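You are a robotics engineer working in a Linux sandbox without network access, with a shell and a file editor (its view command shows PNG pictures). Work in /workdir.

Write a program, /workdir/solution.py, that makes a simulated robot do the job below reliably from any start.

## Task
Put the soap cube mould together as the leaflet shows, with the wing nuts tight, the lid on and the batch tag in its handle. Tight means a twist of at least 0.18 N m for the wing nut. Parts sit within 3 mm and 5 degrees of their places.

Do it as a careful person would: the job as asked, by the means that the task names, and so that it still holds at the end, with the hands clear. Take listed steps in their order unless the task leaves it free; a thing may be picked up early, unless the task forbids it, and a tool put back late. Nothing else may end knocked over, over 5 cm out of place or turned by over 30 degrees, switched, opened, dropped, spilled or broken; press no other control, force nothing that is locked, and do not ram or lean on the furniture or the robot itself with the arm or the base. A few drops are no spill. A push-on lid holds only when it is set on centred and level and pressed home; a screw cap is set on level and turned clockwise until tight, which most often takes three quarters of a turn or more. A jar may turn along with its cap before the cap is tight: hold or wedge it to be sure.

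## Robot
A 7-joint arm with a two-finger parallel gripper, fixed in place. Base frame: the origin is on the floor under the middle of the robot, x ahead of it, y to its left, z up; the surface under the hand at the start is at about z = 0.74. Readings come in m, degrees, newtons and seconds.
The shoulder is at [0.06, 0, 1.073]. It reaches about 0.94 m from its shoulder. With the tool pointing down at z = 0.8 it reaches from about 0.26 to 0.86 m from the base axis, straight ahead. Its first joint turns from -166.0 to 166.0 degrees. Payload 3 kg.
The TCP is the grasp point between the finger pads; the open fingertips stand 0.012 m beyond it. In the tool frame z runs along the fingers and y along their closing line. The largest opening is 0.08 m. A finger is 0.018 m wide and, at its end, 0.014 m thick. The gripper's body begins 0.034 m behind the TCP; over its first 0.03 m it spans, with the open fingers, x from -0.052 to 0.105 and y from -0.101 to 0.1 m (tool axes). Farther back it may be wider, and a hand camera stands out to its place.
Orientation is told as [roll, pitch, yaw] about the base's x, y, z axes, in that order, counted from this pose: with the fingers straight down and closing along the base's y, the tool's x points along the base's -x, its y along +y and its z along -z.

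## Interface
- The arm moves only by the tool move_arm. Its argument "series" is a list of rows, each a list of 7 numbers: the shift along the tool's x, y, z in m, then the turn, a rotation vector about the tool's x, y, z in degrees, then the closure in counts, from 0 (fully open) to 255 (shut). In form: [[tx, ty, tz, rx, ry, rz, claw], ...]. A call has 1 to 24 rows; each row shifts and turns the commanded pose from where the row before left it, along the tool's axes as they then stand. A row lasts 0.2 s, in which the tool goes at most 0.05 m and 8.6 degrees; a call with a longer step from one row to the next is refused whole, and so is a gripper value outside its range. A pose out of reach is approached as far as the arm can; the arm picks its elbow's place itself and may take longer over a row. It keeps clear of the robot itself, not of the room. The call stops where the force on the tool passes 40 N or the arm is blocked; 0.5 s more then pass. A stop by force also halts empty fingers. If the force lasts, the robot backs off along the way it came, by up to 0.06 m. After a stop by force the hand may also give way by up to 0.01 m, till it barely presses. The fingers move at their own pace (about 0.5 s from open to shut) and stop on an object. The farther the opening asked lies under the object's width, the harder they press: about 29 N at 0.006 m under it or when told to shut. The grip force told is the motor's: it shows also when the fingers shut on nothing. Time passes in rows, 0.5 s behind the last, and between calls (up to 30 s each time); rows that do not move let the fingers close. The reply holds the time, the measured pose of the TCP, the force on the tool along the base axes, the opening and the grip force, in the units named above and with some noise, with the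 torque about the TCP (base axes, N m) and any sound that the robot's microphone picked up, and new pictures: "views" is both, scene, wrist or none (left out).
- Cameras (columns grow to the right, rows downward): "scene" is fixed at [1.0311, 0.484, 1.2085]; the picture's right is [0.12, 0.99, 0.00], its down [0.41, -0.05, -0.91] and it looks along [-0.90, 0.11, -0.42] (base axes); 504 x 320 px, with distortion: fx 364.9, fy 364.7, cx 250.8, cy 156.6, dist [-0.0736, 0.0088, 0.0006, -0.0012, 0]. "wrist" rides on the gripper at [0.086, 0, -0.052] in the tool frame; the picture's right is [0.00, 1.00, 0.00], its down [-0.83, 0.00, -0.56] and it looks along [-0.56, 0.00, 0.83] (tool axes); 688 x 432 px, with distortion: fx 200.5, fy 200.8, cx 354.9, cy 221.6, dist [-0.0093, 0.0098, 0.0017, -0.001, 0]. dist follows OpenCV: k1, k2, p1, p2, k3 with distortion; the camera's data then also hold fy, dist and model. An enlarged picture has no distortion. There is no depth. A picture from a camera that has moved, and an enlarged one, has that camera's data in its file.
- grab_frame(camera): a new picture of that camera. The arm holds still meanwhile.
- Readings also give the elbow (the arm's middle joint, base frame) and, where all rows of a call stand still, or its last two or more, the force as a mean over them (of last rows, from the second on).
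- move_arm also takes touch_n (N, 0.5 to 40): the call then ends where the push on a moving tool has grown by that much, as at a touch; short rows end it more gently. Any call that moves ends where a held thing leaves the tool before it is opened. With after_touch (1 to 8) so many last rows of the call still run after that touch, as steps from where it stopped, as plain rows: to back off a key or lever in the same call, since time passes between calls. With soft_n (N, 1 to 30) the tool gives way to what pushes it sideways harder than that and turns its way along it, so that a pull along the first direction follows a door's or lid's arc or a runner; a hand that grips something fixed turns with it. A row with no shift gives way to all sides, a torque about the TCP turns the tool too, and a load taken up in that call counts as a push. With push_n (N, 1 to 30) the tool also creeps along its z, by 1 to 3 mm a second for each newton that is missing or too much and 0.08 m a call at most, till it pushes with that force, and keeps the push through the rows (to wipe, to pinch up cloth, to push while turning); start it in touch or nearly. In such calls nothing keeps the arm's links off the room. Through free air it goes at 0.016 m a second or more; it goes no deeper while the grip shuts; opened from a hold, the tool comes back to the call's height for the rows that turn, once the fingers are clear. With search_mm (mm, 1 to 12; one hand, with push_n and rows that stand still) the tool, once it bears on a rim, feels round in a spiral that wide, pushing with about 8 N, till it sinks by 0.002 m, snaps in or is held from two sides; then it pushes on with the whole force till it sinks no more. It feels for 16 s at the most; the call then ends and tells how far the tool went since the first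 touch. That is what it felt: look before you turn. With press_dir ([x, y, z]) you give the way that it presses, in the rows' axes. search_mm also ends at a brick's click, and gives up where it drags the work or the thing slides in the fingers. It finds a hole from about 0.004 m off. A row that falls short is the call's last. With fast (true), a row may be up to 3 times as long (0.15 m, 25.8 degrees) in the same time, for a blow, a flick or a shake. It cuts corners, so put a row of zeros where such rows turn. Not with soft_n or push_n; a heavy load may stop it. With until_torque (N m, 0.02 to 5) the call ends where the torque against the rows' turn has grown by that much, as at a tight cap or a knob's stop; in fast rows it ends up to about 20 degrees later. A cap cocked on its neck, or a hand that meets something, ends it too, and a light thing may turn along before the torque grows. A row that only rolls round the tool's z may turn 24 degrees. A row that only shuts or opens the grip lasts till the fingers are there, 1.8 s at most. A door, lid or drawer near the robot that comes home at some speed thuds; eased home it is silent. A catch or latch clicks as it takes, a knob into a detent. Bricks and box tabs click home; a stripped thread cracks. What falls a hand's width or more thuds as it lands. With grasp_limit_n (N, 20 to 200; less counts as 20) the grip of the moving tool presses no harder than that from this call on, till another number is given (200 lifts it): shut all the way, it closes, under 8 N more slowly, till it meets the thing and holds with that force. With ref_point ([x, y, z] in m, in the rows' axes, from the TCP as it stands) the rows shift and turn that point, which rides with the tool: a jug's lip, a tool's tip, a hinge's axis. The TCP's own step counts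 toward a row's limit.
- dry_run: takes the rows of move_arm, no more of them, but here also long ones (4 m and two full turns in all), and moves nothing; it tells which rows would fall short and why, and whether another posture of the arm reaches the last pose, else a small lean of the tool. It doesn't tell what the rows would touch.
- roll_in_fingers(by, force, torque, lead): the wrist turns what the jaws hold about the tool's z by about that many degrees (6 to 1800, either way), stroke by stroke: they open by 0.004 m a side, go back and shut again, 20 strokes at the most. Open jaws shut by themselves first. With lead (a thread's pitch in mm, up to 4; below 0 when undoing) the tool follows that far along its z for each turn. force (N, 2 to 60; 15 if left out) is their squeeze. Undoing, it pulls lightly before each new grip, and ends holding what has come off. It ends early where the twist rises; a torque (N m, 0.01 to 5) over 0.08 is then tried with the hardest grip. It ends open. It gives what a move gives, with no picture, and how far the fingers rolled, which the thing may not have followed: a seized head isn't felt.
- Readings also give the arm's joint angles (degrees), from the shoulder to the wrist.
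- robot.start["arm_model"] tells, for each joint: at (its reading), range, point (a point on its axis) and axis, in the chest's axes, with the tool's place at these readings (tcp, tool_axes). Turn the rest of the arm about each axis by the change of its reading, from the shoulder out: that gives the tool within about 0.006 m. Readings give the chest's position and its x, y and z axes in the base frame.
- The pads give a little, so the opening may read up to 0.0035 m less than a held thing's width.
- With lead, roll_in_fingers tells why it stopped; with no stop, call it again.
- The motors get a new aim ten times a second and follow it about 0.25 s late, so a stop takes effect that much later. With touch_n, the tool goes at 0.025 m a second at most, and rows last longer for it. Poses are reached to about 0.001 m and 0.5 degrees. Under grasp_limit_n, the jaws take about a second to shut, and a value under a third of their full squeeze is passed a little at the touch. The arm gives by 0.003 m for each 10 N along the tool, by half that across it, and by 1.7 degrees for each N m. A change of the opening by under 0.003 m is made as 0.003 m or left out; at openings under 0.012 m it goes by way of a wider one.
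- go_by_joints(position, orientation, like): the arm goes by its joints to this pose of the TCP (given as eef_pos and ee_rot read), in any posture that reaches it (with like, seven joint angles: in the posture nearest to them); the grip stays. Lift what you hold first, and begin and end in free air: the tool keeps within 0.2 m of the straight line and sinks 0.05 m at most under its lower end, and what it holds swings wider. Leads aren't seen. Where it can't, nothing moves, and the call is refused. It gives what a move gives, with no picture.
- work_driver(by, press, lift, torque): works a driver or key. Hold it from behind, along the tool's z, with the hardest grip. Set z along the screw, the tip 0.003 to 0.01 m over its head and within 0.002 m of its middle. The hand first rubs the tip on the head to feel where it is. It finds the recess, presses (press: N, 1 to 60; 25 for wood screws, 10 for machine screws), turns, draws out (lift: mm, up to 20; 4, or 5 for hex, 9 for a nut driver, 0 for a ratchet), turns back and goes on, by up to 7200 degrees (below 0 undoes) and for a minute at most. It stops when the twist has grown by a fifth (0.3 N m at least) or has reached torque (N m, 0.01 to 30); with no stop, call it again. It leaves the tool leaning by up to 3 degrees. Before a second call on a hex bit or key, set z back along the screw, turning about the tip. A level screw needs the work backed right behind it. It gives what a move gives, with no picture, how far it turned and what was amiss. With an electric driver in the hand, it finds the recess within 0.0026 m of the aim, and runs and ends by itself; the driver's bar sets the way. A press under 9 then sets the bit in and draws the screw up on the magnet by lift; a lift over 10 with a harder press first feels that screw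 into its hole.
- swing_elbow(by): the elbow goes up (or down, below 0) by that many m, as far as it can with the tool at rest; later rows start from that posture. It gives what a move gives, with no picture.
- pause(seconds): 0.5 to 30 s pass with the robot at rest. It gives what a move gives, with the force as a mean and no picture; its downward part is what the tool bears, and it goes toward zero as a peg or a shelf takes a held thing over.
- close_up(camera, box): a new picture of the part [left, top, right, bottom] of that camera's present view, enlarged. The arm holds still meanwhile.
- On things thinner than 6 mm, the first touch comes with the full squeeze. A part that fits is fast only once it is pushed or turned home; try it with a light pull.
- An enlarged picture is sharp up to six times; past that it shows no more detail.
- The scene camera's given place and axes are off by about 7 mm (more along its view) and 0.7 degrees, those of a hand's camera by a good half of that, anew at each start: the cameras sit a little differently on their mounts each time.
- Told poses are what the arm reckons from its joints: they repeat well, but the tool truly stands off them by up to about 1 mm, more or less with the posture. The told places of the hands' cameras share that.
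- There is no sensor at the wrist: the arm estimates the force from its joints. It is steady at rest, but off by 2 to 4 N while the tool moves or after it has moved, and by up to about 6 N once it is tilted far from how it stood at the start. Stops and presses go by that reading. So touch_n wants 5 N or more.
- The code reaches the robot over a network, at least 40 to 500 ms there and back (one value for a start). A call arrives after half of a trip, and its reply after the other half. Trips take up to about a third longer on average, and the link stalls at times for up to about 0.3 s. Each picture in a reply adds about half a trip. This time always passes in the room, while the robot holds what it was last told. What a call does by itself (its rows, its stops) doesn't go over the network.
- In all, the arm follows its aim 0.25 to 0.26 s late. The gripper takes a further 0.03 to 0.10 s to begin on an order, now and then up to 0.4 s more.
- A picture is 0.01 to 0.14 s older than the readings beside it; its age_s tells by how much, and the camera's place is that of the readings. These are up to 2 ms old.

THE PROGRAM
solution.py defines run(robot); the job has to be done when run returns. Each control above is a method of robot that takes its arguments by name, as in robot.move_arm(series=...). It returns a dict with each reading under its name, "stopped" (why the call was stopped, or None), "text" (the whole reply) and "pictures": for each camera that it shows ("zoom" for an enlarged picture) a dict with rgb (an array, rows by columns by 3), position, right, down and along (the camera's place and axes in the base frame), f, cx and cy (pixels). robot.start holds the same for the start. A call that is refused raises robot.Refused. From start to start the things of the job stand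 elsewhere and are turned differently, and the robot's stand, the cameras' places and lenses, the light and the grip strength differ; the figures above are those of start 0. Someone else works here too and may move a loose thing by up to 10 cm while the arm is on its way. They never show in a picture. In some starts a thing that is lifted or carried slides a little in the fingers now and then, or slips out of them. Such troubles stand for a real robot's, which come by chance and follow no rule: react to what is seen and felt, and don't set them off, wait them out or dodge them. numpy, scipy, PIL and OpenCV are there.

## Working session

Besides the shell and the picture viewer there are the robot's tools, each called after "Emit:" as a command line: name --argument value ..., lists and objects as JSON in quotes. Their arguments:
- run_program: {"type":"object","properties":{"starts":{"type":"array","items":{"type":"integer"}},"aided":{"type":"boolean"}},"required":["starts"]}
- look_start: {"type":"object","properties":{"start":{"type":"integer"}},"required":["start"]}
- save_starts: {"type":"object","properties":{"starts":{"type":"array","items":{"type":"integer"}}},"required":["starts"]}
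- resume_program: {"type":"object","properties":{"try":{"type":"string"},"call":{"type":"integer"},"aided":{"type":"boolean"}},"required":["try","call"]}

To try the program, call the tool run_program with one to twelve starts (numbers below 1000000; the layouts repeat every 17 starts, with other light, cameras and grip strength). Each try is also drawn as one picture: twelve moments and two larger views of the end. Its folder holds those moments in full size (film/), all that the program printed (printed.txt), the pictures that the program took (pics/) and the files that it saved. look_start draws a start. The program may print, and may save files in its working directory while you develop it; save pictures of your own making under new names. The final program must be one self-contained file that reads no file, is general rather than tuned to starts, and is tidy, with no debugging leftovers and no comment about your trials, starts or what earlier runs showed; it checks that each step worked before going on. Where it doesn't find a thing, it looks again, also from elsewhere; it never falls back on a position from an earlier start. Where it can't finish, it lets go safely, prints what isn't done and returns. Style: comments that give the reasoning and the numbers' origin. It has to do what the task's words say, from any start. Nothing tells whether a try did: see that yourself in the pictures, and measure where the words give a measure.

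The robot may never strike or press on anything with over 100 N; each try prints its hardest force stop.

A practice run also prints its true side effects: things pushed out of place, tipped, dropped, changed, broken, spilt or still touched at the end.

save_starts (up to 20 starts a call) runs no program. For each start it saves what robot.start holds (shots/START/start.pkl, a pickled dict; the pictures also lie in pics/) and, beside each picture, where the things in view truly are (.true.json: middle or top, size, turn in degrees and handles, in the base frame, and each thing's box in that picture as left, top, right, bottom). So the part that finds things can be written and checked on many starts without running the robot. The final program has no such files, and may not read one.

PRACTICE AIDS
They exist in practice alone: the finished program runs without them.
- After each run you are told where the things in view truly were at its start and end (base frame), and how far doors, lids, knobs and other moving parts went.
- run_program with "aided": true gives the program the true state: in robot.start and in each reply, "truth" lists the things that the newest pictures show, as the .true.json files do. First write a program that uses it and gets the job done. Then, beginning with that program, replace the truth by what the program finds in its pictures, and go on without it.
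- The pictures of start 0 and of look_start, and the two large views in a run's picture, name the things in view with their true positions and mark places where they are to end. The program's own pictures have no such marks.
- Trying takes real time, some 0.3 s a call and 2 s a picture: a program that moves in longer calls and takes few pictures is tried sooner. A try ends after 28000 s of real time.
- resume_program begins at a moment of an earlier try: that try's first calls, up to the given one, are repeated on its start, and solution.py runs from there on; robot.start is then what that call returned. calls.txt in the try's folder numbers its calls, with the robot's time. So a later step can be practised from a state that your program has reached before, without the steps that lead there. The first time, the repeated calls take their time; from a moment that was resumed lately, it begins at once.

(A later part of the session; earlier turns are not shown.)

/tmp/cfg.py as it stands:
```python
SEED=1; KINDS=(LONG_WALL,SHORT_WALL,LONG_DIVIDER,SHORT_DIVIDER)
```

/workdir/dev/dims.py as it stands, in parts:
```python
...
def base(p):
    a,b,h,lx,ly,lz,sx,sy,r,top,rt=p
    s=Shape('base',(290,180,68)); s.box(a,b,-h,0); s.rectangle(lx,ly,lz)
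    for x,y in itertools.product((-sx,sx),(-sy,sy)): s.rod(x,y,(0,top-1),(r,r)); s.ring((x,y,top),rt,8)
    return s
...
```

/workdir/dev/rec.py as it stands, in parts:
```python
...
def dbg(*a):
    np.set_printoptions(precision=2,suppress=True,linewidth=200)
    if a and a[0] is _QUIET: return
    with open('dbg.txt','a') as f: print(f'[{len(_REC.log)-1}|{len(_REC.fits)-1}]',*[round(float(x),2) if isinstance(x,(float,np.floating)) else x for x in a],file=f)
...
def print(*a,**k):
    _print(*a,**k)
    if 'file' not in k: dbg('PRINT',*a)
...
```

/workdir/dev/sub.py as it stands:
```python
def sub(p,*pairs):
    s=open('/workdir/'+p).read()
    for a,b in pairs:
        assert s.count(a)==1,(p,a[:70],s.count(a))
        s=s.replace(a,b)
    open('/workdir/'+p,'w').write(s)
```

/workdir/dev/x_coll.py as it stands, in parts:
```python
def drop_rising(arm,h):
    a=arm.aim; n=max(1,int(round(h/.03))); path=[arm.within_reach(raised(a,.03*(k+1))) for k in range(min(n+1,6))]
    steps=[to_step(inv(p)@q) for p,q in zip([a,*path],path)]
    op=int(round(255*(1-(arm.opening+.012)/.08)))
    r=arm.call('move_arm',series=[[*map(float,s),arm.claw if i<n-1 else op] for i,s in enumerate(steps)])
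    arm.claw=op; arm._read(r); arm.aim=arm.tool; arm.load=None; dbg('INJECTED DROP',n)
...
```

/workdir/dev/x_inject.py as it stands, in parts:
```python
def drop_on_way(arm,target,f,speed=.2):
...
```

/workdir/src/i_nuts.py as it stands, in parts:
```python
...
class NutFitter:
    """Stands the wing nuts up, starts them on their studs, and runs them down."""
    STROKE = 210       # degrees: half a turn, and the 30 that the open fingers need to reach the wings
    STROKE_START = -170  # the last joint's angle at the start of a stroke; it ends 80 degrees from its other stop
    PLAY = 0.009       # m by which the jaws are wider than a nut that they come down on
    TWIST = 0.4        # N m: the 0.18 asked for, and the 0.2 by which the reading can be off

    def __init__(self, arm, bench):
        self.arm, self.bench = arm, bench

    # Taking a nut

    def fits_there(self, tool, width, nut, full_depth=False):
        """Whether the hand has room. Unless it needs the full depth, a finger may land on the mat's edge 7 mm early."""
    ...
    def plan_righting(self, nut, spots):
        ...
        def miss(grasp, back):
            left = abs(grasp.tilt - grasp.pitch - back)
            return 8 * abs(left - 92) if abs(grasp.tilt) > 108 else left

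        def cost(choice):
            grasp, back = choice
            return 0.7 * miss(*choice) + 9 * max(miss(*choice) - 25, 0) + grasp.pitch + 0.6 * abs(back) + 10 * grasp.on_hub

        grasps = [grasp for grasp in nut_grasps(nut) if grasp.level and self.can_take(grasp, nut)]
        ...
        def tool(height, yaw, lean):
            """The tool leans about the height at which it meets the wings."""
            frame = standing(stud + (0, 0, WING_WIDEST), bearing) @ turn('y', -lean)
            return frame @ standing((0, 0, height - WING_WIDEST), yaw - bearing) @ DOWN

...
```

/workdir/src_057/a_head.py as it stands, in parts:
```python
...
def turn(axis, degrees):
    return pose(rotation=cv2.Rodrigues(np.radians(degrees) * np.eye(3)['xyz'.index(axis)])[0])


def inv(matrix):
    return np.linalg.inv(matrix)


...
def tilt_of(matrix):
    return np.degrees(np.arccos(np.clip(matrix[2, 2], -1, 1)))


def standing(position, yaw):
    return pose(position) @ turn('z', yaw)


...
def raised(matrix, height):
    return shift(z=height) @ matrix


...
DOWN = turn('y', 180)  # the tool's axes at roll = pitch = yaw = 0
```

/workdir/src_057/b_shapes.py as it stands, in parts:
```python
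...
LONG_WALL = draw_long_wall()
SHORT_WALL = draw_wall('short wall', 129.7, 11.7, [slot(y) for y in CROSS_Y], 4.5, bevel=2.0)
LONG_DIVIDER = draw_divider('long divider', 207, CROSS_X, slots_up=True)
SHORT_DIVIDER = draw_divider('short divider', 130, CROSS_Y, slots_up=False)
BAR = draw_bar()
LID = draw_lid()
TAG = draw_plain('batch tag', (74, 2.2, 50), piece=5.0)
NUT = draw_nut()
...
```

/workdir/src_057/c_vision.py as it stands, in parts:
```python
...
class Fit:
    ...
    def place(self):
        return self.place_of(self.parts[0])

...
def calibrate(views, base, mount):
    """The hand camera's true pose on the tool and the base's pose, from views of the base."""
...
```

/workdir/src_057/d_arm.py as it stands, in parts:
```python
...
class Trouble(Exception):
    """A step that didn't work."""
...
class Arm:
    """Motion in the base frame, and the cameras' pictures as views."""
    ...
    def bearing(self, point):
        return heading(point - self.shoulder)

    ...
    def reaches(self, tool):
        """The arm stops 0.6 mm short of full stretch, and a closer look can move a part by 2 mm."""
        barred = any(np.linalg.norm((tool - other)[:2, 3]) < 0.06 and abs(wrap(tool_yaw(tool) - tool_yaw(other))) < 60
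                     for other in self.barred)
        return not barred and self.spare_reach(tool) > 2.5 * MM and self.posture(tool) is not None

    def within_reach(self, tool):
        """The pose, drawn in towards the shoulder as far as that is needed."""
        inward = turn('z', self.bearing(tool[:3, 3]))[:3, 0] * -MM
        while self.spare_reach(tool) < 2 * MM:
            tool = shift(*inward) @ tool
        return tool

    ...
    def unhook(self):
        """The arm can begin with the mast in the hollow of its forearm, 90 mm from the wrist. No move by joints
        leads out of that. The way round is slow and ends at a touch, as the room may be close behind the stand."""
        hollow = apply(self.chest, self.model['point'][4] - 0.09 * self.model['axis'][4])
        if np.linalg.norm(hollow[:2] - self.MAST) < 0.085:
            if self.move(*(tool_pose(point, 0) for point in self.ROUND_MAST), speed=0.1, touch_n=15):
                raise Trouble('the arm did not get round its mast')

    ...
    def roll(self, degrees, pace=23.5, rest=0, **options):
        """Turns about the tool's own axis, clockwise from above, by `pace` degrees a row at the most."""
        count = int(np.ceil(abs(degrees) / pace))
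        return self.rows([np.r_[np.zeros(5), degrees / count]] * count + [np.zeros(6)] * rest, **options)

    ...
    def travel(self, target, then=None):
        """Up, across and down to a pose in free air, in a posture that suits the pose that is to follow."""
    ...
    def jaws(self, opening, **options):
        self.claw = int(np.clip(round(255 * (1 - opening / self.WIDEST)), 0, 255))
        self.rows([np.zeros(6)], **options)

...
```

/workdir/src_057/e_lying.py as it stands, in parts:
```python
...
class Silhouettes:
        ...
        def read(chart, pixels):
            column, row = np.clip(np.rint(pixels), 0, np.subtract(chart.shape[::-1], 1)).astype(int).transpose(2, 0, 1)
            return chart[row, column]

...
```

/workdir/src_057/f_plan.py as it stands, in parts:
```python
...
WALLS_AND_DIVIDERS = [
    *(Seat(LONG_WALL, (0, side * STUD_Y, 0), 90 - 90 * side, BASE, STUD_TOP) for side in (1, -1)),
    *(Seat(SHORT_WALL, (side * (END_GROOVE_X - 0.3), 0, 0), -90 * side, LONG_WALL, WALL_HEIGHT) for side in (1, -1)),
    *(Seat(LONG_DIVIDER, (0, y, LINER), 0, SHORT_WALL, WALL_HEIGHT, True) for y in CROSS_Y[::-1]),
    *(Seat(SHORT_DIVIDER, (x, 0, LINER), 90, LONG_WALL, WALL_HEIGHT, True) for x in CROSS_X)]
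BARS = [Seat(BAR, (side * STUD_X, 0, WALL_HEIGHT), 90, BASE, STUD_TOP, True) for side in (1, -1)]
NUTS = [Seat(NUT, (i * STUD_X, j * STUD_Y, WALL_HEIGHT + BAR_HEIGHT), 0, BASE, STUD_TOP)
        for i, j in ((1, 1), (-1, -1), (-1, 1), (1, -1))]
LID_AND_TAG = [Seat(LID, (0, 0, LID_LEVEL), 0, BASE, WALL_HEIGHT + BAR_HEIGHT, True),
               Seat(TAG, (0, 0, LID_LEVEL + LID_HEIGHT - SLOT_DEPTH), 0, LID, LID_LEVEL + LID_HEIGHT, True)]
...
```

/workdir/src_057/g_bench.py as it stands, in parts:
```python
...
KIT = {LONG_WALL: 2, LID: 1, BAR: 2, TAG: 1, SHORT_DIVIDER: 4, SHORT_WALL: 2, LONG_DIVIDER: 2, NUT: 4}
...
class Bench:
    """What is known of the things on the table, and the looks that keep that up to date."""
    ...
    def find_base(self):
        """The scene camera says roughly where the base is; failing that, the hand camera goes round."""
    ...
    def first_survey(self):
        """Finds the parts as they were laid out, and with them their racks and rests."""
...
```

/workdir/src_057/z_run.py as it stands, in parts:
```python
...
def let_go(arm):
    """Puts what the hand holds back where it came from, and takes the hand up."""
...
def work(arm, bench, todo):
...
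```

```bash
cd /workdir && python3 - <<'EOF'
exec(open('/workdir/dev/sub.py').read())
sub('src/i_nuts.py',
("""            grasp, back = choice
            return 0.7 * miss(*choice) + 9 * max(miss(*choice) - 25, 0) + grasp.pitch + 0.6 * abs(back) + 10 * grasp.on_hub
""","""            \"\"\"A standing nut is held deepest by its hub; by the tips it follows a tipping better.\"\"\"
            grasp, back = choice
            second_best = grasp.on_hub != (tilt_of(nut.place) < 5)
            return 0.7 * miss(*choice) + 9 * max(miss(*choice) - 25, 0) + grasp.pitch + 0.6 * abs(back) + 10 * second_best
"""))
EOF
cat > dev/x_twist.py <<'EOF'
# experiment: how often does the torque stop fire in free air, in the tightening motion?
def run(robot):
    arm=Arm(robot); bench=Bench(arm); arm.unhook(); bench.find_base(); K=collections.defaultdict(list)
    for seat in NUTS:
        p=(bench.base@seat.place)[:3,3]+(0,0,.045); b=arm.bearing(p)
        lean=next((l for l in range(15) if arm.reaches(standing(p,b)@turn('y',-l)@DOWN)),15)
        arm.travel(arm.within_reach(standing(p,b)@turn('y',-lean)@turn('z',150)@DOWN))
        for k in range(3):
            for T in (.1,.15,.2,.25):
                arm.roll(8,pace=4); arm.roll(-10); K[T].append(bool(arm.roll(15,pace=1.5,until_torque=T)))
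    print({T:f'{sum(v)}/{len(v)}' for T,v in K.items()}); let_go(arm)
EOF
python3 dev/build.py dev/x_twist.py
```

```text
(no output)
```

Emit:
run_program --starts '[109,112,119,120]'

```text
start 109: the program ran to its end; ended at 290 s after 159 calls; force stops 0; side effects: none; picture: runs/058_start109/film.png
truly, at the start (base frame, m): cube mould base middle [0.145, 0.729, 0.793], turned -2.0 degrees; long mould wall middle [-0.139, 0.635, 0.774], turned -2.0 degrees; short mould wall middle [0.497, 0.65, 0.774], turned -92.0 degrees; long divider middle [0.443, 0.797, 0.771], turned -2.0 degrees; clamp bar middle [0.139, 0.594, 0.762], turned 88.0 degrees; long mould wall middle [-0.141, 0.58, 0.774], turned 178.0 degrees; short mould wall middle [0.542, 0.648, 0.774], turned 88.0 degrees; long divider middle [0.441, 0.755, 0.771], turned -2.0 degrees; clamp bar middle [0.137, 0.532, 0.762], turned 88.0 degrees; short divider middle [0.327, 0.657, 0.771], turned 88.0 degrees; short divider middle [0.368, 0.655, 0.771], turned 88.0 degrees; short divider middle [0.409, 0.653, 0.771], turned 88.0 degrees; short divider middle [0.45, 0.652, 0.771], turned 88.0 degrees; mould lid middle [-0.18, 0.781, 0.767], turned -94.0 degrees; batch tag middle [0.507, 0.534, 0.774], turned -2.0 degrees; wing nut middle [0.287, 0.494, 0.758], turned 55.0 degrees
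truly, at the end (base frame, m): cube mould base middle [0.145, 0.729, 0.793], turned -2.0 degrees; long mould wall middle [-0.139, 0.635, 0.774], turned -2.0 degrees; short mould wall middle [0.497, 0.65, 0.774], turned -92.0 degrees; long divider middle [0.443, 0.797, 0.771], turned -2.0 degrees; clamp bar middle [0.139, 0.594, 0.762], turned 88.0 degrees; long mould wall middle [-0.141, 0.58, 0.774], turned 178.0 degrees; short mould wall middle [0.542, 0.648, 0.774], turned 88.0 degrees; long divider middle [0.441, 0.755, 0.771], turned -2.0 degrees; clamp bar middle [0.137, 0.532, 0.762], turned 88.0 degrees; short divider middle [0.327, 0.657, 0.771], turned 88.0 degrees; short divider middle [0.368, 0.655, 0.771], turned 88.0 degrees; short divider middle [0.409, 0.653, 0.771], turned 88.0 degrees; short divider middle [0.45, 0.652, 0.771], turned 88.0 degrees; mould lid middle [-0.18, 0.781, 0.767], turned -94.0 degrees; batch tag middle [0.507, 0.534, 0.774], turned -2.0 degrees; wing nut middle [0.287, 0.494, 0.758], turned 55.0 degrees
{0.1: '3/12', 0.15: '1/12', 0.2: '0/12', 0.25: '0/12'}
real s 181 cpu 15

start 112: the program ran to its end; ended at 281 s after 159 calls; force stops 0; side effects: none; picture: runs/058_start112/film.png
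truly, at the start (base frame, m): cube mould base middle [0.154, 0.721, 0.793], turned 0.0 degrees; long mould wall middle [-0.125, 0.615, 0.774], turned 0.0 degrees; short mould wall middle [0.509, 0.658, 0.774], turned -90.0 degrees; long divider middle [0.449, 0.802, 0.771], turned 0.0 degrees; clamp bar middle [0.155, 0.586, 0.762], turned 90.0 degrees; long mould wall middle [-0.161, 0.526, 0.774], turned 24.0 degrees; short mould wall middle [0.555, 0.658, 0.774], turned 90.0 degrees; long divider middle [0.449, 0.76, 0.771], turned 0.0 degrees; clamp bar middle [0.155, 0.524, 0.762], turned 90.0 degrees; short divider middle [0.34, 0.657, 0.771], turned 90.0 degrees; short divider middle [0.381, 0.657, 0.771], turned 90.0 degrees; short divider middle [0.422, 0.657, 0.771], turned 90.0 degrees; short divider middle [0.463, 0.657, 0.771], turned 90.0 degrees; mould lid middle [-0.187, 0.769, 0.767], turned 107.0 degrees; batch tag middle [0.525, 0.543, 0.774], turned 0.0 degrees; wing nut middle [0.421, 0.476, 0.747], turned -7.0 degrees
truly, at the end (base frame, m): cube mould base middle [0.154, 0.721, 0.793], turned 0.0 degrees; long mould wall middle [-0.125, 0.615, 0.774], turned 0.0 degrees; short mould wall middle [0.509, 0.658, 0.774], turned -90.0 degrees; long divider middle [0.449, 0.802, 0.771], turned 0.0 degrees; clamp bar middle [0.155, 0.586, 0.762], turned 90.0 degrees; long mould wall middle [-0.161, 0.526, 0.774], turned 24.0 degrees; short mould wall middle [0.555, 0.658, 0.774], turned 90.0 degrees; long divider middle [0.449, 0.76, 0.771], turned 0.0 degrees; clamp bar middle [0.155, 0.524, 0.762], turned 90.0 degrees; short divider middle [0.34, 0.657, 0.771], turned 90.0 degrees; short divider middle [0.381, 0.657, 0.771], turned 90.0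 degrees; short divider middle [0.422, 0.657, 0.771], turned 90.0 degrees; short divider middle [0.463, 0.657, 0.771], turned 90.0 degrees; mould lid middle [-0.187, 0.769, 0.767], turned 107.0 degrees; batch tag middle [0.525, 0.543, 0.774], turned 0.0 degrees; wing nut middle [0.421, 0.476, 0.747], turned -7.0 degrees
{0.1: '7/12', 0.15: '3/12', 0.2: '1/12', 0.25: '0/12'}
real s 179 cpu 14

start 119: the program ran to its end; ended at 252 s after 159 calls; force stops 0; side effects: none; picture: runs/058_start119/film.png
truly, at the start (base frame, m): cube mould base middle [0.165, 0.67, 0.793], turned 0.0 degrees; long mould wall middle [-0.115, 0.565, 0.774], turned 0.0 degrees; short mould wall middle [0.52, 0.605, 0.774], turned -90.0 degrees; long divider middle [0.46, 0.75, 0.771], turned 0.0 degrees; clamp bar middle [0.165, 0.535, 0.762], turned 90.0 degrees; long mould wall middle [-0.115, 0.51, 0.774], turned 180.0 degrees; short mould wall middle [0.565, 0.605, 0.774], turned 90.0 degrees; long divider middle [0.46, 0.708, 0.771], turned 0.0 degrees; clamp bar middle [0.165, 0.473, 0.762], turned 90.0 degrees; short divider middle [0.35, 0.605, 0.771], turned 90.0 degrees; short divider middle [0.391, 0.605, 0.771], turned 90.0 degrees; short divider middle [0.432, 0.605, 0.771], turned 90.0 degrees; short divider middle [0.473, 0.605, 0.771], turned 90.0 degrees; mould lid middle [-0.167, 0.719, 0.767], turned 18.0 degrees; batch tag middle [0.535, 0.49, 0.774], turned 0.0 degrees; wing nut middle [0.452, 0.469, 0.758], turned 166.0 degrees
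truly, at the end (base frame, m): cube mould base middle [0.165, 0.67, 0.793], turned 0.0 degrees; long mould wall middle [-0.115, 0.565, 0.774], turned 0.0 degrees; short mould wall middle [0.52, 0.605, 0.774], turned -90.0 degrees; long divider middle [0.46, 0.75, 0.771], turned 0.0 degrees; clamp bar middle [0.165, 0.535, 0.762], turned 90.0 degrees; long mould wall middle [-0.115, 0.51, 0.774], turned 180.0 degrees; short mould wall middle [0.565, 0.605, 0.774], turned 90.0 degrees; long divider middle [0.46, 0.708, 0.771], turned 0.0 degrees; clamp bar middle [0.165, 0.473, 0.762], turned 90.0 degrees; short divider middle [0.35, 0.605, 0.771], turned 90.0 degrees; short divider middle [0.391, 0.605, 0.771], turned 90.0 degrees; short divider middle [0.432, 0.605, 0.771], turned 90.0 degrees; short divider middle [0.473, 0.605, 0.771], turned 90.0 degrees; mould lid middle [-0.167, 0.719, 0.767], turned 18.0 degrees; batch tag middle [0.535, 0.49, 0.774], turned 0.0 degrees; wing nut middle [0.452, 0.469, 0.758], turned 166.0 degrees
{0.1: '5/12', 0.15: '3/12', 0.2: '0/12', 0.25: '0/12'}
real s 167 cpu 14

start 120: the program ran to its end; ended at 278 s after 159 calls; force stops 0; side effects: none; picture: runs/058_start120/film.png
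truly, at the start (base frame, m): cube mould base middle [0.16, 0.622, 0.793], turned 0.0 degrees; long mould wall middle [-0.158, 0.519, 0.774], turned -3.0 degrees; short mould wall middle [0.515, 0.558, 0.774], turned -90.0 degrees; long divider middle [0.455, 0.703, 0.771], turned 0.0 degrees; clamp bar middle [0.16, 0.487, 0.762], turned 90.0 degrees; long mould wall middle [-0.097, 0.415, 0.774], turned -8.0 degrees; short mould wall middle [0.56, 0.558, 0.774], turned 90.0 degrees; long divider middle [0.455, 0.661, 0.771], turned 0.0 degrees; clamp bar middle [0.16, 0.425, 0.762], turned 90.0 degrees; short divider middle [0.345, 0.557, 0.771], turned 90.0 degrees; short divider middle [0.386, 0.557, 0.771], turned 90.0 degrees; short divider middle [0.427, 0.557, 0.771], turned 90.0 degrees; short divider middle [0.468, 0.558, 0.771], turned 90.0 degrees; mould lid middle [-0.13, 0.685, 0.767], turned -8.0 degrees; batch tag middle [0.53, 0.443, 0.774], turned 0.0 degrees; wing nut middle [0.347, 0.442, 0.758], turned -175.0 degrees
truly, at the end (base frame, m): cube mould base middle [0.16, 0.622, 0.793], turned 0.0 degrees; long mould wall middle [-0.158, 0.519, 0.774], turned -3.0 degrees; short mould wall middle [0.515, 0.558, 0.774], turned -90.0 degrees; long divider middle [0.455, 0.703, 0.771], turned 0.0 degrees; clamp bar middle [0.16, 0.487, 0.762], turned 90.0 degrees; long mould wall middle [-0.097, 0.415, 0.774], turned -8.0 degrees; short mould wall middle [0.56, 0.558, 0.774], turned 90.0 degrees; long divider middle [0.455, 0.661, 0.771], turned 0.0 degrees; clamp bar middle [0.16, 0.425, 0.762], turned 90.0 degrees; short divider middle [0.345, 0.557, 0.771], turned 90.0 degrees; short divider middle [0.386, 0.557, 0.771], turned 90.0 degrees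; short divider middle [0.427, 0.557, 0.771], turned 90.0 degrees; short divider middle [0.468, 0.558, 0.771], turned 90.0 degrees; mould lid middle [-0.13, 0.685, 0.767], turned -8.0 degrees; batch tag middle [0.53, 0.443, 0.774], turned 0.0 degrees; wing nut middle [0.347, 0.442, 0.758], turned -175.0 degrees
{0.1: '4/12', 0.15: '3/12', 0.2: '0/12', 0.25: '2/12'}
real s 175 cpu 14
```

```bash
cd /workdir && python3 - <<'EOF'
exec(open('/workdir/dev/sub.py').read())
sub('src/i_nuts.py',("the 0.18 asked for, and the 0.2 by which the reading can be off","the 0.18 asked for, and the 0.2 by which the reading wanders in a turn"))
s=open('dev/x_inject.py').read(); c=open('dev/x_coll.py').read()
s=s[:s.index('TRIES=4')]+c[:c.index('def run(robot)')]+'''TRIES=5
def run(robot):
    arm=Arm(robot); bench=Bench(arm); todo=[*WALLS_AND_DIVIDERS,*BARS,NUTS[0],*LID_AND_TAG]
    rng=np.random.default_rng(int(abs(arm.tool[0,3])*1e4)+SEED)
    pending=[]
    for sh in KINDS:
        if sh is None: sh=(LONG_WALL,SHORT_WALL)[rng.integers(2)]
        pending.append(rng.choice([s for s in todo if s.shape is sh and s not in pending]))
    _bring=Bench.bring
    def bring(self,shape,in_hand,place):
        if todo[0] in pending:
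            pending.remove(todo[0]); load=arm.load; u=rng.random(); goal=bench.base@place@inv(in_hand)
            if u<.55 and shape is not NUT: drop_rising(arm,rng.uniform(.02,.16))
            elif u<.88: drop_on_way(arm,goal,rng.uniform(.05,.9))
            else:
                arm.travel(arm.within_reach(raised(goal,.02))); arm.jaws(arm.opening+.012); dbg('INJECTED DROP over seat')
            arm.jaws(0); arm.load=load; raise Trouble('injected '+shape.name)
        return _bring(self,shape,in_hand,place)
    Bench.bring=bring
    arm.unhook(); bench.find_base(); bench.calibrate(); bench.first_survey()
    while todo:
        try: work(arm,bench,todo)
        except Trouble as e:
            print('GAVE UP',todo[0].shape.name,e); let_go(arm); s=todo.pop(0); KIT[s.shape]-=1
            if s.shape in (LONG_WALL,SHORT_WALL,LID,BAR): break
    let_go(arm)
'''
open('dev/x_inject.py','w').write(s)
open('dev/cfg.py','w').write('SEED=7\nKINDS=(None,LONG_DIVIDER,LONG_DIVIDER,SHORT_DIVIDER,BAR,NUT,LID,TAG)\n')
EOF
python3 dev/build.py dev/cfg.py dev/x_inject.py && grep -n "def save_state" -A8 dev/rec.py | cut -c1-200
```

```text
45:def save_state(arm,bench,todo):
46-    _STATES[len(_REC.log)-1]=_pk.dumps(dict(mount=arm.mount,room=arm.room_camera,base=bench.base,white=bench.white,built=[(p.shape.name,p.place,p.seat) for p in bench.built],loose=[(p.shape.name,p.
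47-    _pk.dump(_STATES,open('states.pkl','wb')); return _QUIET
48-_STATES={}; _QUIET=object()
```

Emit:
run_program --starts '[0,2,4,7,9,11,13,15]'

```text
start 0: the program ran to its end; ended at 2168 s after 1416 calls; force stops 1, the hardest at 40 N; side effects: none; picture: runs/059_start0/film.png
truly, at the start (base frame, m): cube mould base middle [0.165, 0.67, 0.793], turned 0.0 degrees; long mould wall middle [-0.115, 0.565, 0.774], turned 0.0 degrees; short mould wall middle [0.52, 0.605, 0.774], turned -90.0 degrees; long divider middle [0.46, 0.75, 0.771], turned 0.0 degrees; clamp bar middle [0.165, 0.535, 0.762], turned 90.0 degrees; long mould wall middle [-0.115, 0.51, 0.774], turned 180.0 degrees; short mould wall middle [0.565, 0.605, 0.774], turned 90.0 degrees; long divider middle [0.46, 0.708, 0.771], turned 0.0 degrees; clamp bar middle [0.165, 0.473, 0.762], turned 90.0 degrees; short divider middle [0.35, 0.605, 0.771], turned 90.0 degrees; short divider middle [0.391, 0.605, 0.771], turned 90.0 degrees; short divider middle [0.432, 0.605, 0.771], turned 90.0 degrees; short divider middle [0.473, 0.605, 0.771], turned 90.0 degrees; mould lid middle [-0.167, 0.719, 0.767], turned 18.0 degrees; batch tag middle [0.535, 0.49, 0.774], turned 0.0 degrees; wing nut middle [0.452, 0.469, 0.758], turned 166.0 degrees
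truly, at the end (base frame, m): cube mould base middle [0.166, 0.669, 0.793], turned 0.0 degrees; long mould wall middle [0.167, 0.74, 0.794], turned 0.0 degrees; short mould wall middle [0.272, 0.669, 0.794], turned -91.0 degrees; long divider middle [0.166, 0.649, 0.791], turned -1.0 degrees; clamp bar middle [0.291, 0.669, 0.824], turned 0.0 degrees; long mould wall middle [0.165, 0.6, 0.794], turned 179.0 degrees; short mould wall middle [0.06, 0.672, 0.794], turned 89.0 degrees; long divider middle [0.166, 0.69, 0.791], turned -1.0 degrees; clamp bar middle [0.055, 0.672, 0.824], turned 11.0 degrees; short divider middle [0.105, 0.67, 0.791], turned -91.0 degrees; short divider middle [0.146, 0.67, 0.791], turned -91.0 degrees; short divider middle [0.186, 0.67, 0.791], turned 89.0 degrees; short divider middle [0.226, 0.67, 0.791], turned 90.0 degrees; mould lid middle [-0.12, 0.694, 0.767], turned 15.0 degrees; batch tag middle [0.535, 0.49, 0.774], turned 0.0 degrees; wing nut middle [0.291, 0.738, 0.838], turned -22.0 degrees
injected long wall; looking again
injected long divider; looking again
injected long divider; looking again
injected short divider; looking again
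injected clamp bar; looking again
injected wing nut; looking again
injected lid; looking again
the lid would not go in; looking again
the lid would not go in; looking again
the lid would not go in; looking again
GAVE UP lid the lid would not go in
real s 3804 cpu 582

start 2: the program ran to its end; ended at 2305 s after 1361 calls; force stops 0; side effects: none; picture: runs/059_start2/film.png
truly, at the start (base frame, m): cube mould base middle [0.185, 0.721, 0.793], turned -1.0 degrees; long mould wall middle [-0.098, 0.623, 0.774], turned -1.0 degrees; short mould wall middle [0.538, 0.647, 0.774], turned -91.0 degrees; long divider middle [0.482, 0.793, 0.771], turned -1.0 degrees; clamp bar middle [0.182, 0.586, 0.762], turned 89.0 degrees; long mould wall middle [-0.143, 0.581, 0.774], turned 1.0 degrees; short mould wall middle [0.583, 0.646, 0.774], turned 89.0 degrees; long divider middle [0.481, 0.751, 0.771], turned -1.0 degrees; clamp bar middle [0.18, 0.524, 0.762], turned 89.0 degrees; short divider middle [0.368, 0.651, 0.771], turned 89.0 degrees; short divider middle [0.409, 0.65, 0.771], turned 89.0 degrees; short divider middle [0.45, 0.649, 0.771], turned 89.0 degrees; short divider middle [0.491, 0.648, 0.771], turned 89.0 degrees; mould lid middle [-0.099, 0.748, 0.767], turned -1.0 degrees; batch tag middle [0.55, 0.531, 0.774], turned -1.0 degrees; wing nut middle [0.471, 0.488, 0.758], turned -170.0 degrees
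truly, at the end (base frame, m): cube mould base middle [0.185, 0.71, 0.793], turned -3.0 degrees; long mould wall middle [0.189, 0.781, 0.794], turned -3.0 degrees; short mould wall middle [0.291, 0.706, 0.794], turned -93.0 degrees; long divider middle [0.184, 0.691, 0.791], turned -3.0 degrees; clamp bar middle [0.308, 0.703, 0.824], turned 177.0 degrees; long mould wall middle [0.181, 0.641, 0.794], turned 177.0 degrees; short mould wall middle [0.08, 0.717, 0.794], turned 87.0 degrees; long divider middle [0.186, 0.732, 0.791], turned -3.0 degrees; clamp bar middle [0.06, 0.717, 0.824], turned -3.0 degrees; short divider middle [0.124, 0.715, 0.791], turned -93.0 degrees; short divider middle [0.165, 0.713, 0.791], turned -93.0 degrees; mould lid middle [0.185, 0.71, 0.832], turned -3.0 degrees; batch tag middle [0.546, 0.48, 0.75], turned -1.0 degrees; wing nut middle [0.34, 0.662, 0.756], turned -99.0 degrees; wing nut middle [0.312, 0.774, 0.838], turned -124.0 degrees; wing nut middle [0.484, 0.544, 0.758], turned -2.0 degrees
injected short wall; looking again
injected long divider; looking again
injected long divider; looking again
the short divider is not where it was; looking again
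the hand finds no room at the short divider; looking again
injected short divider; looking again
injected clamp bar; looking again
the hand finds no room at the clamp bar; looking again
the hand finds no room at the clamp bar; looking again
the arm was stopped on its way: stopped in row 5: the held thing left the tool; the commanded pose is now the measured one; looking again
the clamp bar is not where it was; looking again
injected wing nut; looking again
injected lid; looking again
injected batch tag; looking again
the hand finds no room at the batch tag; looking again
the hand finds no room at the batch tag; looking again
the hand finds no room at the batch tag; looking again
GAVE UP batch tag the hand finds no room at the batch tag
real s 3613 cpu 997

start 4: the program ran to its end; ended at 2041 s after 1028 calls; force stops 0; side effects: none; picture: runs/059_start4/film.png
truly, at the start (base frame, m): cube mould base middle [0.118, 0.616, 0.793], turned -1.0 degrees; long mould wall middle [-0.164, 0.516, 0.774], turned -1.0 degrees; short mould wall middle [0.472, 0.544, 0.774], turned -91.0 degrees; long divider middle [0.415, 0.69, 0.771], turned -1.0 degrees; clamp bar middle [0.116, 0.481, 0.762], turned 89.0 degrees; long mould wall middle [-0.26, 0.462, 0.774], turned 176.0 degrees; short mould wall middle [0.517, 0.543, 0.774], turned 89.0 degrees; long divider middle [0.414, 0.648, 0.771], turned -1.0 degrees; clamp bar middle [0.114, 0.419, 0.762], turned 89.0 degrees; short divider middle [0.302, 0.547, 0.771], turned 89.0 degrees; short divider middle [0.343, 0.546, 0.771], turned 89.0 degrees; short divider middle [0.384, 0.546, 0.771], turned 89.0 degrees; short divider middle [0.425, 0.545, 0.771], turned 89.0 degrees; mould lid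 middle [-0.259, 0.663, 0.767], turned 10.0 degrees; batch tag middle [0.485, 0.428, 0.774], turned -1.0 degrees; wing nut middle [0.235, 0.385, 0.758], turned -34.0 degrees
truly, at the end (base frame, m): cube mould base middle [0.119, 0.615, 0.793], turned -2.0 degrees; long mould wall middle [0.12, 0.685, 0.794], turned -1.0 degrees; short mould wall middle [0.224, 0.613, 0.794], turned -91.0 degrees; long divider middle [0.117, 0.595, 0.791], turned -1.0 degrees; clamp bar middle [0.243, 0.612, 0.824], turned -1.0 degrees; long mould wall middle [0.116, 0.545, 0.794], turned 178.0 degrees; short mould wall middle [0.012, 0.618, 0.794], turned 88.0 degrees; long divider middle [0.118, 0.636, 0.791], turned -1.0 degrees; clamp bar middle [-0.006, 0.619, 0.824], turned 179.0 degrees; short divider middle [0.057, 0.618, 0.791], turned 88.0 degrees; short divider middle [0.097, 0.617, 0.791], turned 88.0 degrees; short divider middle [0.138, 0.616, 0.791], turned 88.0 degrees; short divider middle [0.179, 0.615, 0.791], turned 88.0 degrees; mould lid middle [0.119, 0.617, 0.832], turned -2.0 degrees; batch tag middle [0.119, 0.617, 0.861], turned -1.0 degrees; wing nut middle [0.314, 0.404, 0.756], turned 177.0 degrees
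the fingers missed the clamp bar; looking again
injected long wall; looking again
injected long divider; looking again
the hand finds no room at the long divider; looking again
injected long divider; looking again
injected short divider; looking again
injected clamp bar; looking again
injected wing nut; looking again
injected lid; looking again
injected batch tag; looking again
real s 2863 cpu 569

start 7: the program ran to its end; ended at 4823 s after 2798 calls; force stops 8, the hardest at 249 N; side effects: wj mould clamp0 on the floor; wj mould long0 on the floor; picture: runs/059_start7/film.png
truly, at the start (base frame, m): cube mould base middle [0.145, 0.729, 0.793], turned -2.0 degrees; long mould wall middle [-0.139, 0.635, 0.774], turned -2.0 degrees; short mould wall middle [0.497, 0.65, 0.774], turned -92.0 degrees; long divider middle [0.443, 0.797, 0.771], turned -2.0 degrees; clamp bar middle [0.14, 0.594, 0.762], turned 88.0 degrees; long mould wall middle [-0.141, 0.58, 0.774], turned 178.0 degrees; short mould wall middle [0.542, 0.648, 0.774], turned 88.0 degrees; long divider middle [0.441, 0.755, 0.771], turned -2.0 degrees; clamp bar middle [0.137, 0.532, 0.762], turned 88.0 degrees; short divider middle [0.327, 0.656, 0.771], turned 88.0 degrees; short divider middle [0.368, 0.655, 0.771], turned 88.0 degrees; short divider middle [0.409, 0.653, 0.771], turned 88.0 degrees; short divider middle [0.45, 0.652, 0.771], turned 88.0 degrees; mould lid middle [-0.18, 0.781, 0.767], turned -94.0 degrees; batch tag middle [0.507, 0.534, 0.774], turned -2.0 degrees; wing nut middle [0.288, 0.494, 0.758], turned 55.0 degrees
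truly, at the end (base frame, m): cube mould base middle [0.021, 0.622, 0.796], turned -89.0 degrees; long mould wall middle [0.09, 0.623, 0.8], turned -89.0 degrees; short mould wall middle [0.023, 0.516, 0.798], turned -179.0 degrees; long mould wall middle [-0.05, 0.621, 0.795], turned 91.0 degrees; short mould wall middle [0.017, 0.727, 0.797], turned 1.0 degrees; long divider middle [0.04, 0.621, 0.795], turned -89.0 degrees; clamp bar middle [0.059, 0.83, 0.754], turned -94.0 degrees; short divider middle [0.199, 0.657, 0.75], turned -180.0 degrees; short divider middle [0.363, 0.563, 0.78], turned 87.0 degrees; short divider middle [0.018, 0.682, 0.794], turned -179.0 degrees; short divider middle [0.449, 0.648, 0.771], turned 88.0 degrees; mould lid middle [-0.18, 0.78, 0.767], turned -94.0 degrees; batch tag middle [0.506, 0.53, 0.774], turned -3.0 degrees; wing nut middle [0.286, 0.491, 0.758], turned 55.0 degrees; wing nut middle [0.382, 0.544, 0.758], turned 72.0 degrees; wing nut middle [0.599, 0.557, 0.749], turned 77.0 degrees
injected short wall; looking again
injected long divider; looking again
injected long divider; looking again
the long divider is not where it was moved to; looking again
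the long divider is not where it was moved to; looking again
the mould is not where it was; looking again
GAVE UP long divider the mould is not where it was
the mould is not where it was; looking again
the mould is not where it was; looking again
the mould is not where it was; looking again
the mould is not where it was; looking again
GAVE UP short divider the mould is not where it was
the mould is not where it was; looking again
the mould is not where it was; looking again
the mould is not where it was; looking again
the short divider would not go in; looking again
GAVE UP short divider the short divider would not go in
injected short divider; looking again
the short divider would not go in; looking again
the short divider would not go in; looking again
the short divider would not go in; looking again
GAVE UP short divider the mould is not where it was
the short divider would not go in; looking again
the hand finds no room at the clamp bar; looking again
the fingers missed the clamp bar; looking again
the clamp bar is not where it was moved to; looking again
injected clamp bar; looking again
GAVE UP clamp bar the clamp bar would not go in
real s 8389 cpu 1435

start 9: the program ran to its end; ended at 1845 s after 978 calls; force stops 0; side effects: none; picture: runs/059_start9/film.png
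truly, at the start (base frame, m): cube mould base middle [0.411, 0.601, 0.793], turned -45.0 degrees; long mould wall middle [0.139, 0.724, 0.774], turned -45.0 degrees; short mould wall middle [0.617, 0.304, 0.774], turned -135.0 degrees; long divider middle [0.677, 0.449, 0.771], turned -45.0 degrees; clamp bar middle [0.316, 0.505, 0.762], turned 45.0 degrees; long mould wall middle [0.1, 0.685, 0.774], turned 135.0 degrees; short mould wall middle [0.649, 0.272, 0.774], turned 45.0 degrees; long divider middle [0.647, 0.419, 0.771], turned -45.0 degrees; clamp bar middle [0.272, 0.461, 0.762], turned 45.0 degrees; short divider middle [0.496, 0.424, 0.771], turned 45.0 degrees; short divider middle [0.525, 0.395, 0.771], turned 45.0 degrees; short divider middle [0.554, 0.366, 0.771], turned 45.0 degrees; short divider middle [0.583, 0.337, 0.771], turned 45.0 degrees; mould lid middle [0.237, 0.827, 0.767], turned -47.0 degrees; batch tag middle [0.546, 0.212, 0.774], turned -45.0 degrees; wing nut middle [0.165, 0.527, 0.758], turned -106.0 degrees
truly, at the end (base frame, m): cube mould base middle [0.411, 0.601, 0.793], turned -45.0 degrees; long mould wall middle [0.461, 0.65, 0.794], turned -45.0 degrees; short mould wall middle [0.486, 0.526, 0.794], turned -135.0 degrees; long divider middle [0.397, 0.586, 0.791], turned -45.0 degrees; clamp bar middle [0.499, 0.512, 0.824], turned -45.0 degrees; long mould wall middle [0.361, 0.551, 0.794], turned 135.0 degrees; short mould wall middle [0.336, 0.675, 0.794], turned 45.0 degrees; long divider middle [0.426, 0.615, 0.791], turned -45.0 degrees; clamp bar middle [0.323, 0.688, 0.824], turned 135.0 degrees; short divider middle [0.368, 0.644, 0.791], turned -135.0 degrees; short divider middle [0.397, 0.616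, 0.791], turned 45.0 degrees; short divider middle [0.426, 0.587, 0.791], turned 45.0 degrees; short divider middle [0.455, 0.558, 0.791], turned 45.0 degrees; mould lid middle [0.411, 0.601, 0.832], turned -45.0 degrees; batch tag middle [0.411, 0.602, 0.861], turned 135.0 degrees; wing nut middle [0.477, 0.484, 0.776], turned 166.0 degrees
injected short wall; looking again
injected long divider; looking again
injected long divider; looking again
injected short divider; looking again
injected clamp bar; looking again
injected wing nut; looking again
injected lid; looking again
injected batch tag; looking again
real s 2550 cpu 471

start 11: the program ran to its end; ended at 2567 s after 1482 calls; force stops 0; side effects: none; picture: runs/059_start11/film.png
truly, at the start (base frame, m): cube mould base middle [0.2, 0.614, 0.793], turned 0.0 degrees; long mould wall middle [-0.079, 0.507, 0.774], turned 0.0 degrees; short mould wall middle [0.555, 0.552, 0.774], turned -90.0 degrees; long divider middle [0.494, 0.697, 0.771], turned 0.0 degrees; clamp bar middle [0.201, 0.479, 0.762], turned 90.0 degrees; long mould wall middle [-0.079, 0.452, 0.774], turned -180.0 degrees; short mould wall middle [0.601, 0.553, 0.774], turned 90.0 degrees; long divider middle [0.495, 0.655, 0.771], turned 0.0 degrees; clamp bar middle [0.202, 0.417, 0.762], turned 90.0 degrees; short divider middle [0.386, 0.551, 0.771], turned 90.0 degrees; short divider middle [0.427, 0.551, 0.771], turned 90.0 degrees; short divider middle [0.468, 0.552, 0.771], turned 90.0 degrees; short divider middle [0.509, 0.552, 0.771], turned 90.0 degrees; mould lid middle [-0.112, 0.677, 0.767], turned -92.0 degrees; batch tag middle [0.572, 0.437, 0.774], turned 0.0 degrees; wing nut middle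 [0.337, 0.44, 0.758], turned 90.0 degrees
truly, at the end (base frame, m): cube mould base middle [0.2, 0.614, 0.793], turned 0.0 degrees; long mould wall middle [0.199, 0.684, 0.794], turned 0.0 degrees; short mould wall middle [0.306, 0.615, 0.794], turned -89.0 degrees; long divider middle [0.199, 0.594, 0.791], turned 0.0 degrees; clamp bar middle [0.324, 0.615, 0.824], turned 0.0 degrees; long mould wall middle [0.2, 0.544, 0.794], turned -180.0 degrees; short mould wall middle [0.094, 0.615, 0.794], turned 91.0 degrees; long divider middle [0.199, 0.635, 0.791], turned 0.0 degrees; clamp bar middle [0.076, 0.613, 0.824], turned 1.0 degrees; short divider middle [0.138, 0.615, 0.791], turned -89.0 degrees; short divider middle [0.179, 0.615, 0.791], turned -89.0 degrees; short divider middle [0.219, 0.614, 0.791], turned 91.0 degrees; short divider middle [0.261, 0.615, 0.791], turned 91.0 degrees; mould lid middle [0.199, 0.614, 0.832], turned -180.0 degrees; batch tag middle [0.199, 0.615, 0.861], turned -180.0 degrees; wing nut middle [0.336, 0.44, 0.758], turned 90.0 degrees
injected short wall; looking again
the fingers missed the short wall; looking again
the short wall would not go in; looking again
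the fingers missed the short wall; looking again
injected long divider; looking again
injected long divider; looking again
the fingers missed the short divider; looking again
the short divider is not where it was; looking again
injected short divider; looking again
the fingers missed the short divider; looking again
injected clamp bar; looking again
injected wing nut; looking again
injected lid; looking again
injected batch tag; looking again
real s 3580 cpu 733

start 13: the program ran to its end; ended at 1677 s after 969 calls; force stops 0; side effects: none; picture: runs/059_start13/film.png
truly, at the start (base frame, m): cube mould base middle [0.165, 0.72, 0.793], turned 0.0 degrees; long mould wall middle [-0.115, 0.615, 0.774], turned 0.0 degrees; short mould wall middle [0.52, 0.655, 0.774], turned -90.0 degrees; long divider middle [0.46, 0.8, 0.771], turned 0.0 degrees; clamp bar middle [0.165, 0.585, 0.762], turned 90.0 degrees; long mould wall middle [-0.19, 0.533, 0.774], turned 12.0 degrees; short mould wall middle [0.565, 0.655, 0.774], turned 90.0 degrees; long divider middle [0.46, 0.758, 0.771], turned 0.0 degrees; clamp bar middle [0.165, 0.523, 0.762], turned 90.0 degrees; short divider middle [0.35, 0.655, 0.771], turned 90.0 degrees; short divider middle [0.391, 0.655, 0.771], turned 90.0 degrees; short divider middle [0.432, 0.655, 0.771], turned 90.0 degrees; short divider middle [0.473, 0.655, 0.771], turned 90.0 degrees; mould lid middle [-0.134, 0.735, 0.767], turned -9.0 degrees; batch tag middle [0.535, 0.54, 0.774], turned 0.0 degrees; wing nut middle [0.297, 0.479, 0.751], turned -116.0 degrees
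truly, at the end (base frame, m): cube mould base middle [0.166, 0.72, 0.793], turned 0.0 degrees; long mould wall middle [0.166, 0.79, 0.794], turned 0.0 degrees; short mould wall middle [0.272, 0.72, 0.794], turned -90.0 degrees; long divider middle [0.165, 0.7, 0.791], turned 0.0 degrees; clamp bar middle [0.291, 0.719, 0.824], turned 0.0 degrees; long mould wall middle [0.165, 0.65, 0.794], turned 180.0 degrees; short mould wall middle [0.059, 0.72, 0.794], turned 90.0 degrees; long divider middle [0.165, 0.741, 0.791], turned 0.0 degrees; clamp bar middle [0.041, 0.72, 0.824], turned 180.0 degrees; short divider middle [0.105, 0.72, 0.791], turned 90.0 degrees; short divider middle [0.145, 0.721, 0.791], turned 90.0 degrees; short divider middle [0.185, 0.721, 0.791], turned 90.0 degrees; short divider middle [0.226, 0.72, 0.791], turned 90.0 degrees; mould lid middle [0.167, 0.72, 0.832], turned 0.0 degrees; batch tag middle [0.167, 0.721, 0.861], turned 0.0 degrees; wing nut middle [0.297, 0.479, 0.751], turned -116.0 degrees
injected short wall; looking again
injected long divider; looking again
injected long divider; looking again
injected short divider; looking again
the short divider is not where it was; looking again
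injected clamp bar; looking again
injected wing nut; looking again
the fingers missed the lid; looking again
injected lid; looking again
injected batch tag; looking again
real s 2383 cpu 427

start 15: the program ran to its end; ended at 2097 s after 1126 calls; force stops 0; side effects: none; picture: runs/059_start15/film.png
truly, at the start (base frame, m): cube mould base middle [0.107, 0.63, 0.793], turned 0.0 degrees; long mould wall middle [-0.27, 0.539, 0.774], turned -177.0 degrees; short mould wall middle [0.462, 0.565, 0.774], turned -90.0 degrees; long divider middle [0.402, 0.71, 0.771], turned 0.0 degrees; clamp bar middle [0.107, 0.495, 0.762], turned 90.0 degrees; long mould wall middle [-0.173, 0.47, 0.774], turned 180.0 degrees; short mould wall middle [0.507, 0.565, 0.774], turned 90.0 degrees; long divider middle [0.402, 0.668, 0.771], turned 0.0 degrees; clamp bar middle [0.107, 0.433, 0.762], turned 90.0 degrees; short divider middle [0.292, 0.565, 0.771], turned 90.0 degrees; short divider middle [0.333, 0.565, 0.771], turned 90.0 degrees; short divider middle [0.374, 0.565, 0.771], turned 90.0 degrees; short divider middle [0.415, 0.565, 0.771], turned 90.0 degrees; mould lid middle [-0.245, 0.724, 0.767], turned -48.0 degrees; batch tag middle [0.477, 0.45, 0.774], turned 0.0 degrees; wing nut middle [0.291, 0.407, 0.758], turned -127.0 degrees
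truly, at the end (base frame, m): cube mould base middle [0.107, 0.63, 0.793], turned 0.0 degrees; long mould wall middle [0.108, 0.56, 0.794], turned 180.0 degrees; short mould wall middle [0.214, 0.631, 0.794], turned -90.0 degrees; long divider middle [0.107, 0.61, 0.791], turned 0.0 degrees; clamp bar middle [0.232, 0.63, 0.824], turned 0.0 degrees; long mould wall middle [0.108, 0.7, 0.794], turned 0.0 degrees; short mould wall middle [0.002, 0.63, 0.794], turned 90.0 degrees; long divider middle [0.107, 0.651, 0.791], turned 0.0 degrees; clamp bar middle [-0.016, 0.63, 0.824], turned 0.0 degrees; short divider middle [0.047, 0.631, 0.791], turned -90.0 degrees; short divider middle [0.088, 0.631, 0.791], turned -90.0 degrees; short divider middle [0.127, 0.631, 0.791], turned 90.0 degrees; short divider middle [0.169, 0.631, 0.791], turned 90.0 degrees; mould lid middle [0.108, 0.63, 0.832], turned 0.0 degrees; batch tag middle [0.108, 0.631, 0.861], turned 0.0 degrees; wing nut middle [0.308, 0.594, 0.763], turned -7.0 degrees
the arm was stopped on its way: stopped in row 3: the held thing left the tool; the commanded pose is now the measured one; looking again
injected long divider; looking again
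the hand finds no room at the long divider; looking again
the hand finds no room at the long divider; looking again
injected long divider; looking again
injected short divider; looking again
the arm was stopped on its way: stopped in row 5: the held thing left the tool; the commanded pose is now the measured one; looking again
injected clamp bar; looking again
injected wing nut; looking again
injected lid; looking again
injected batch tag; looking again
real s 3119 cpu 705
```

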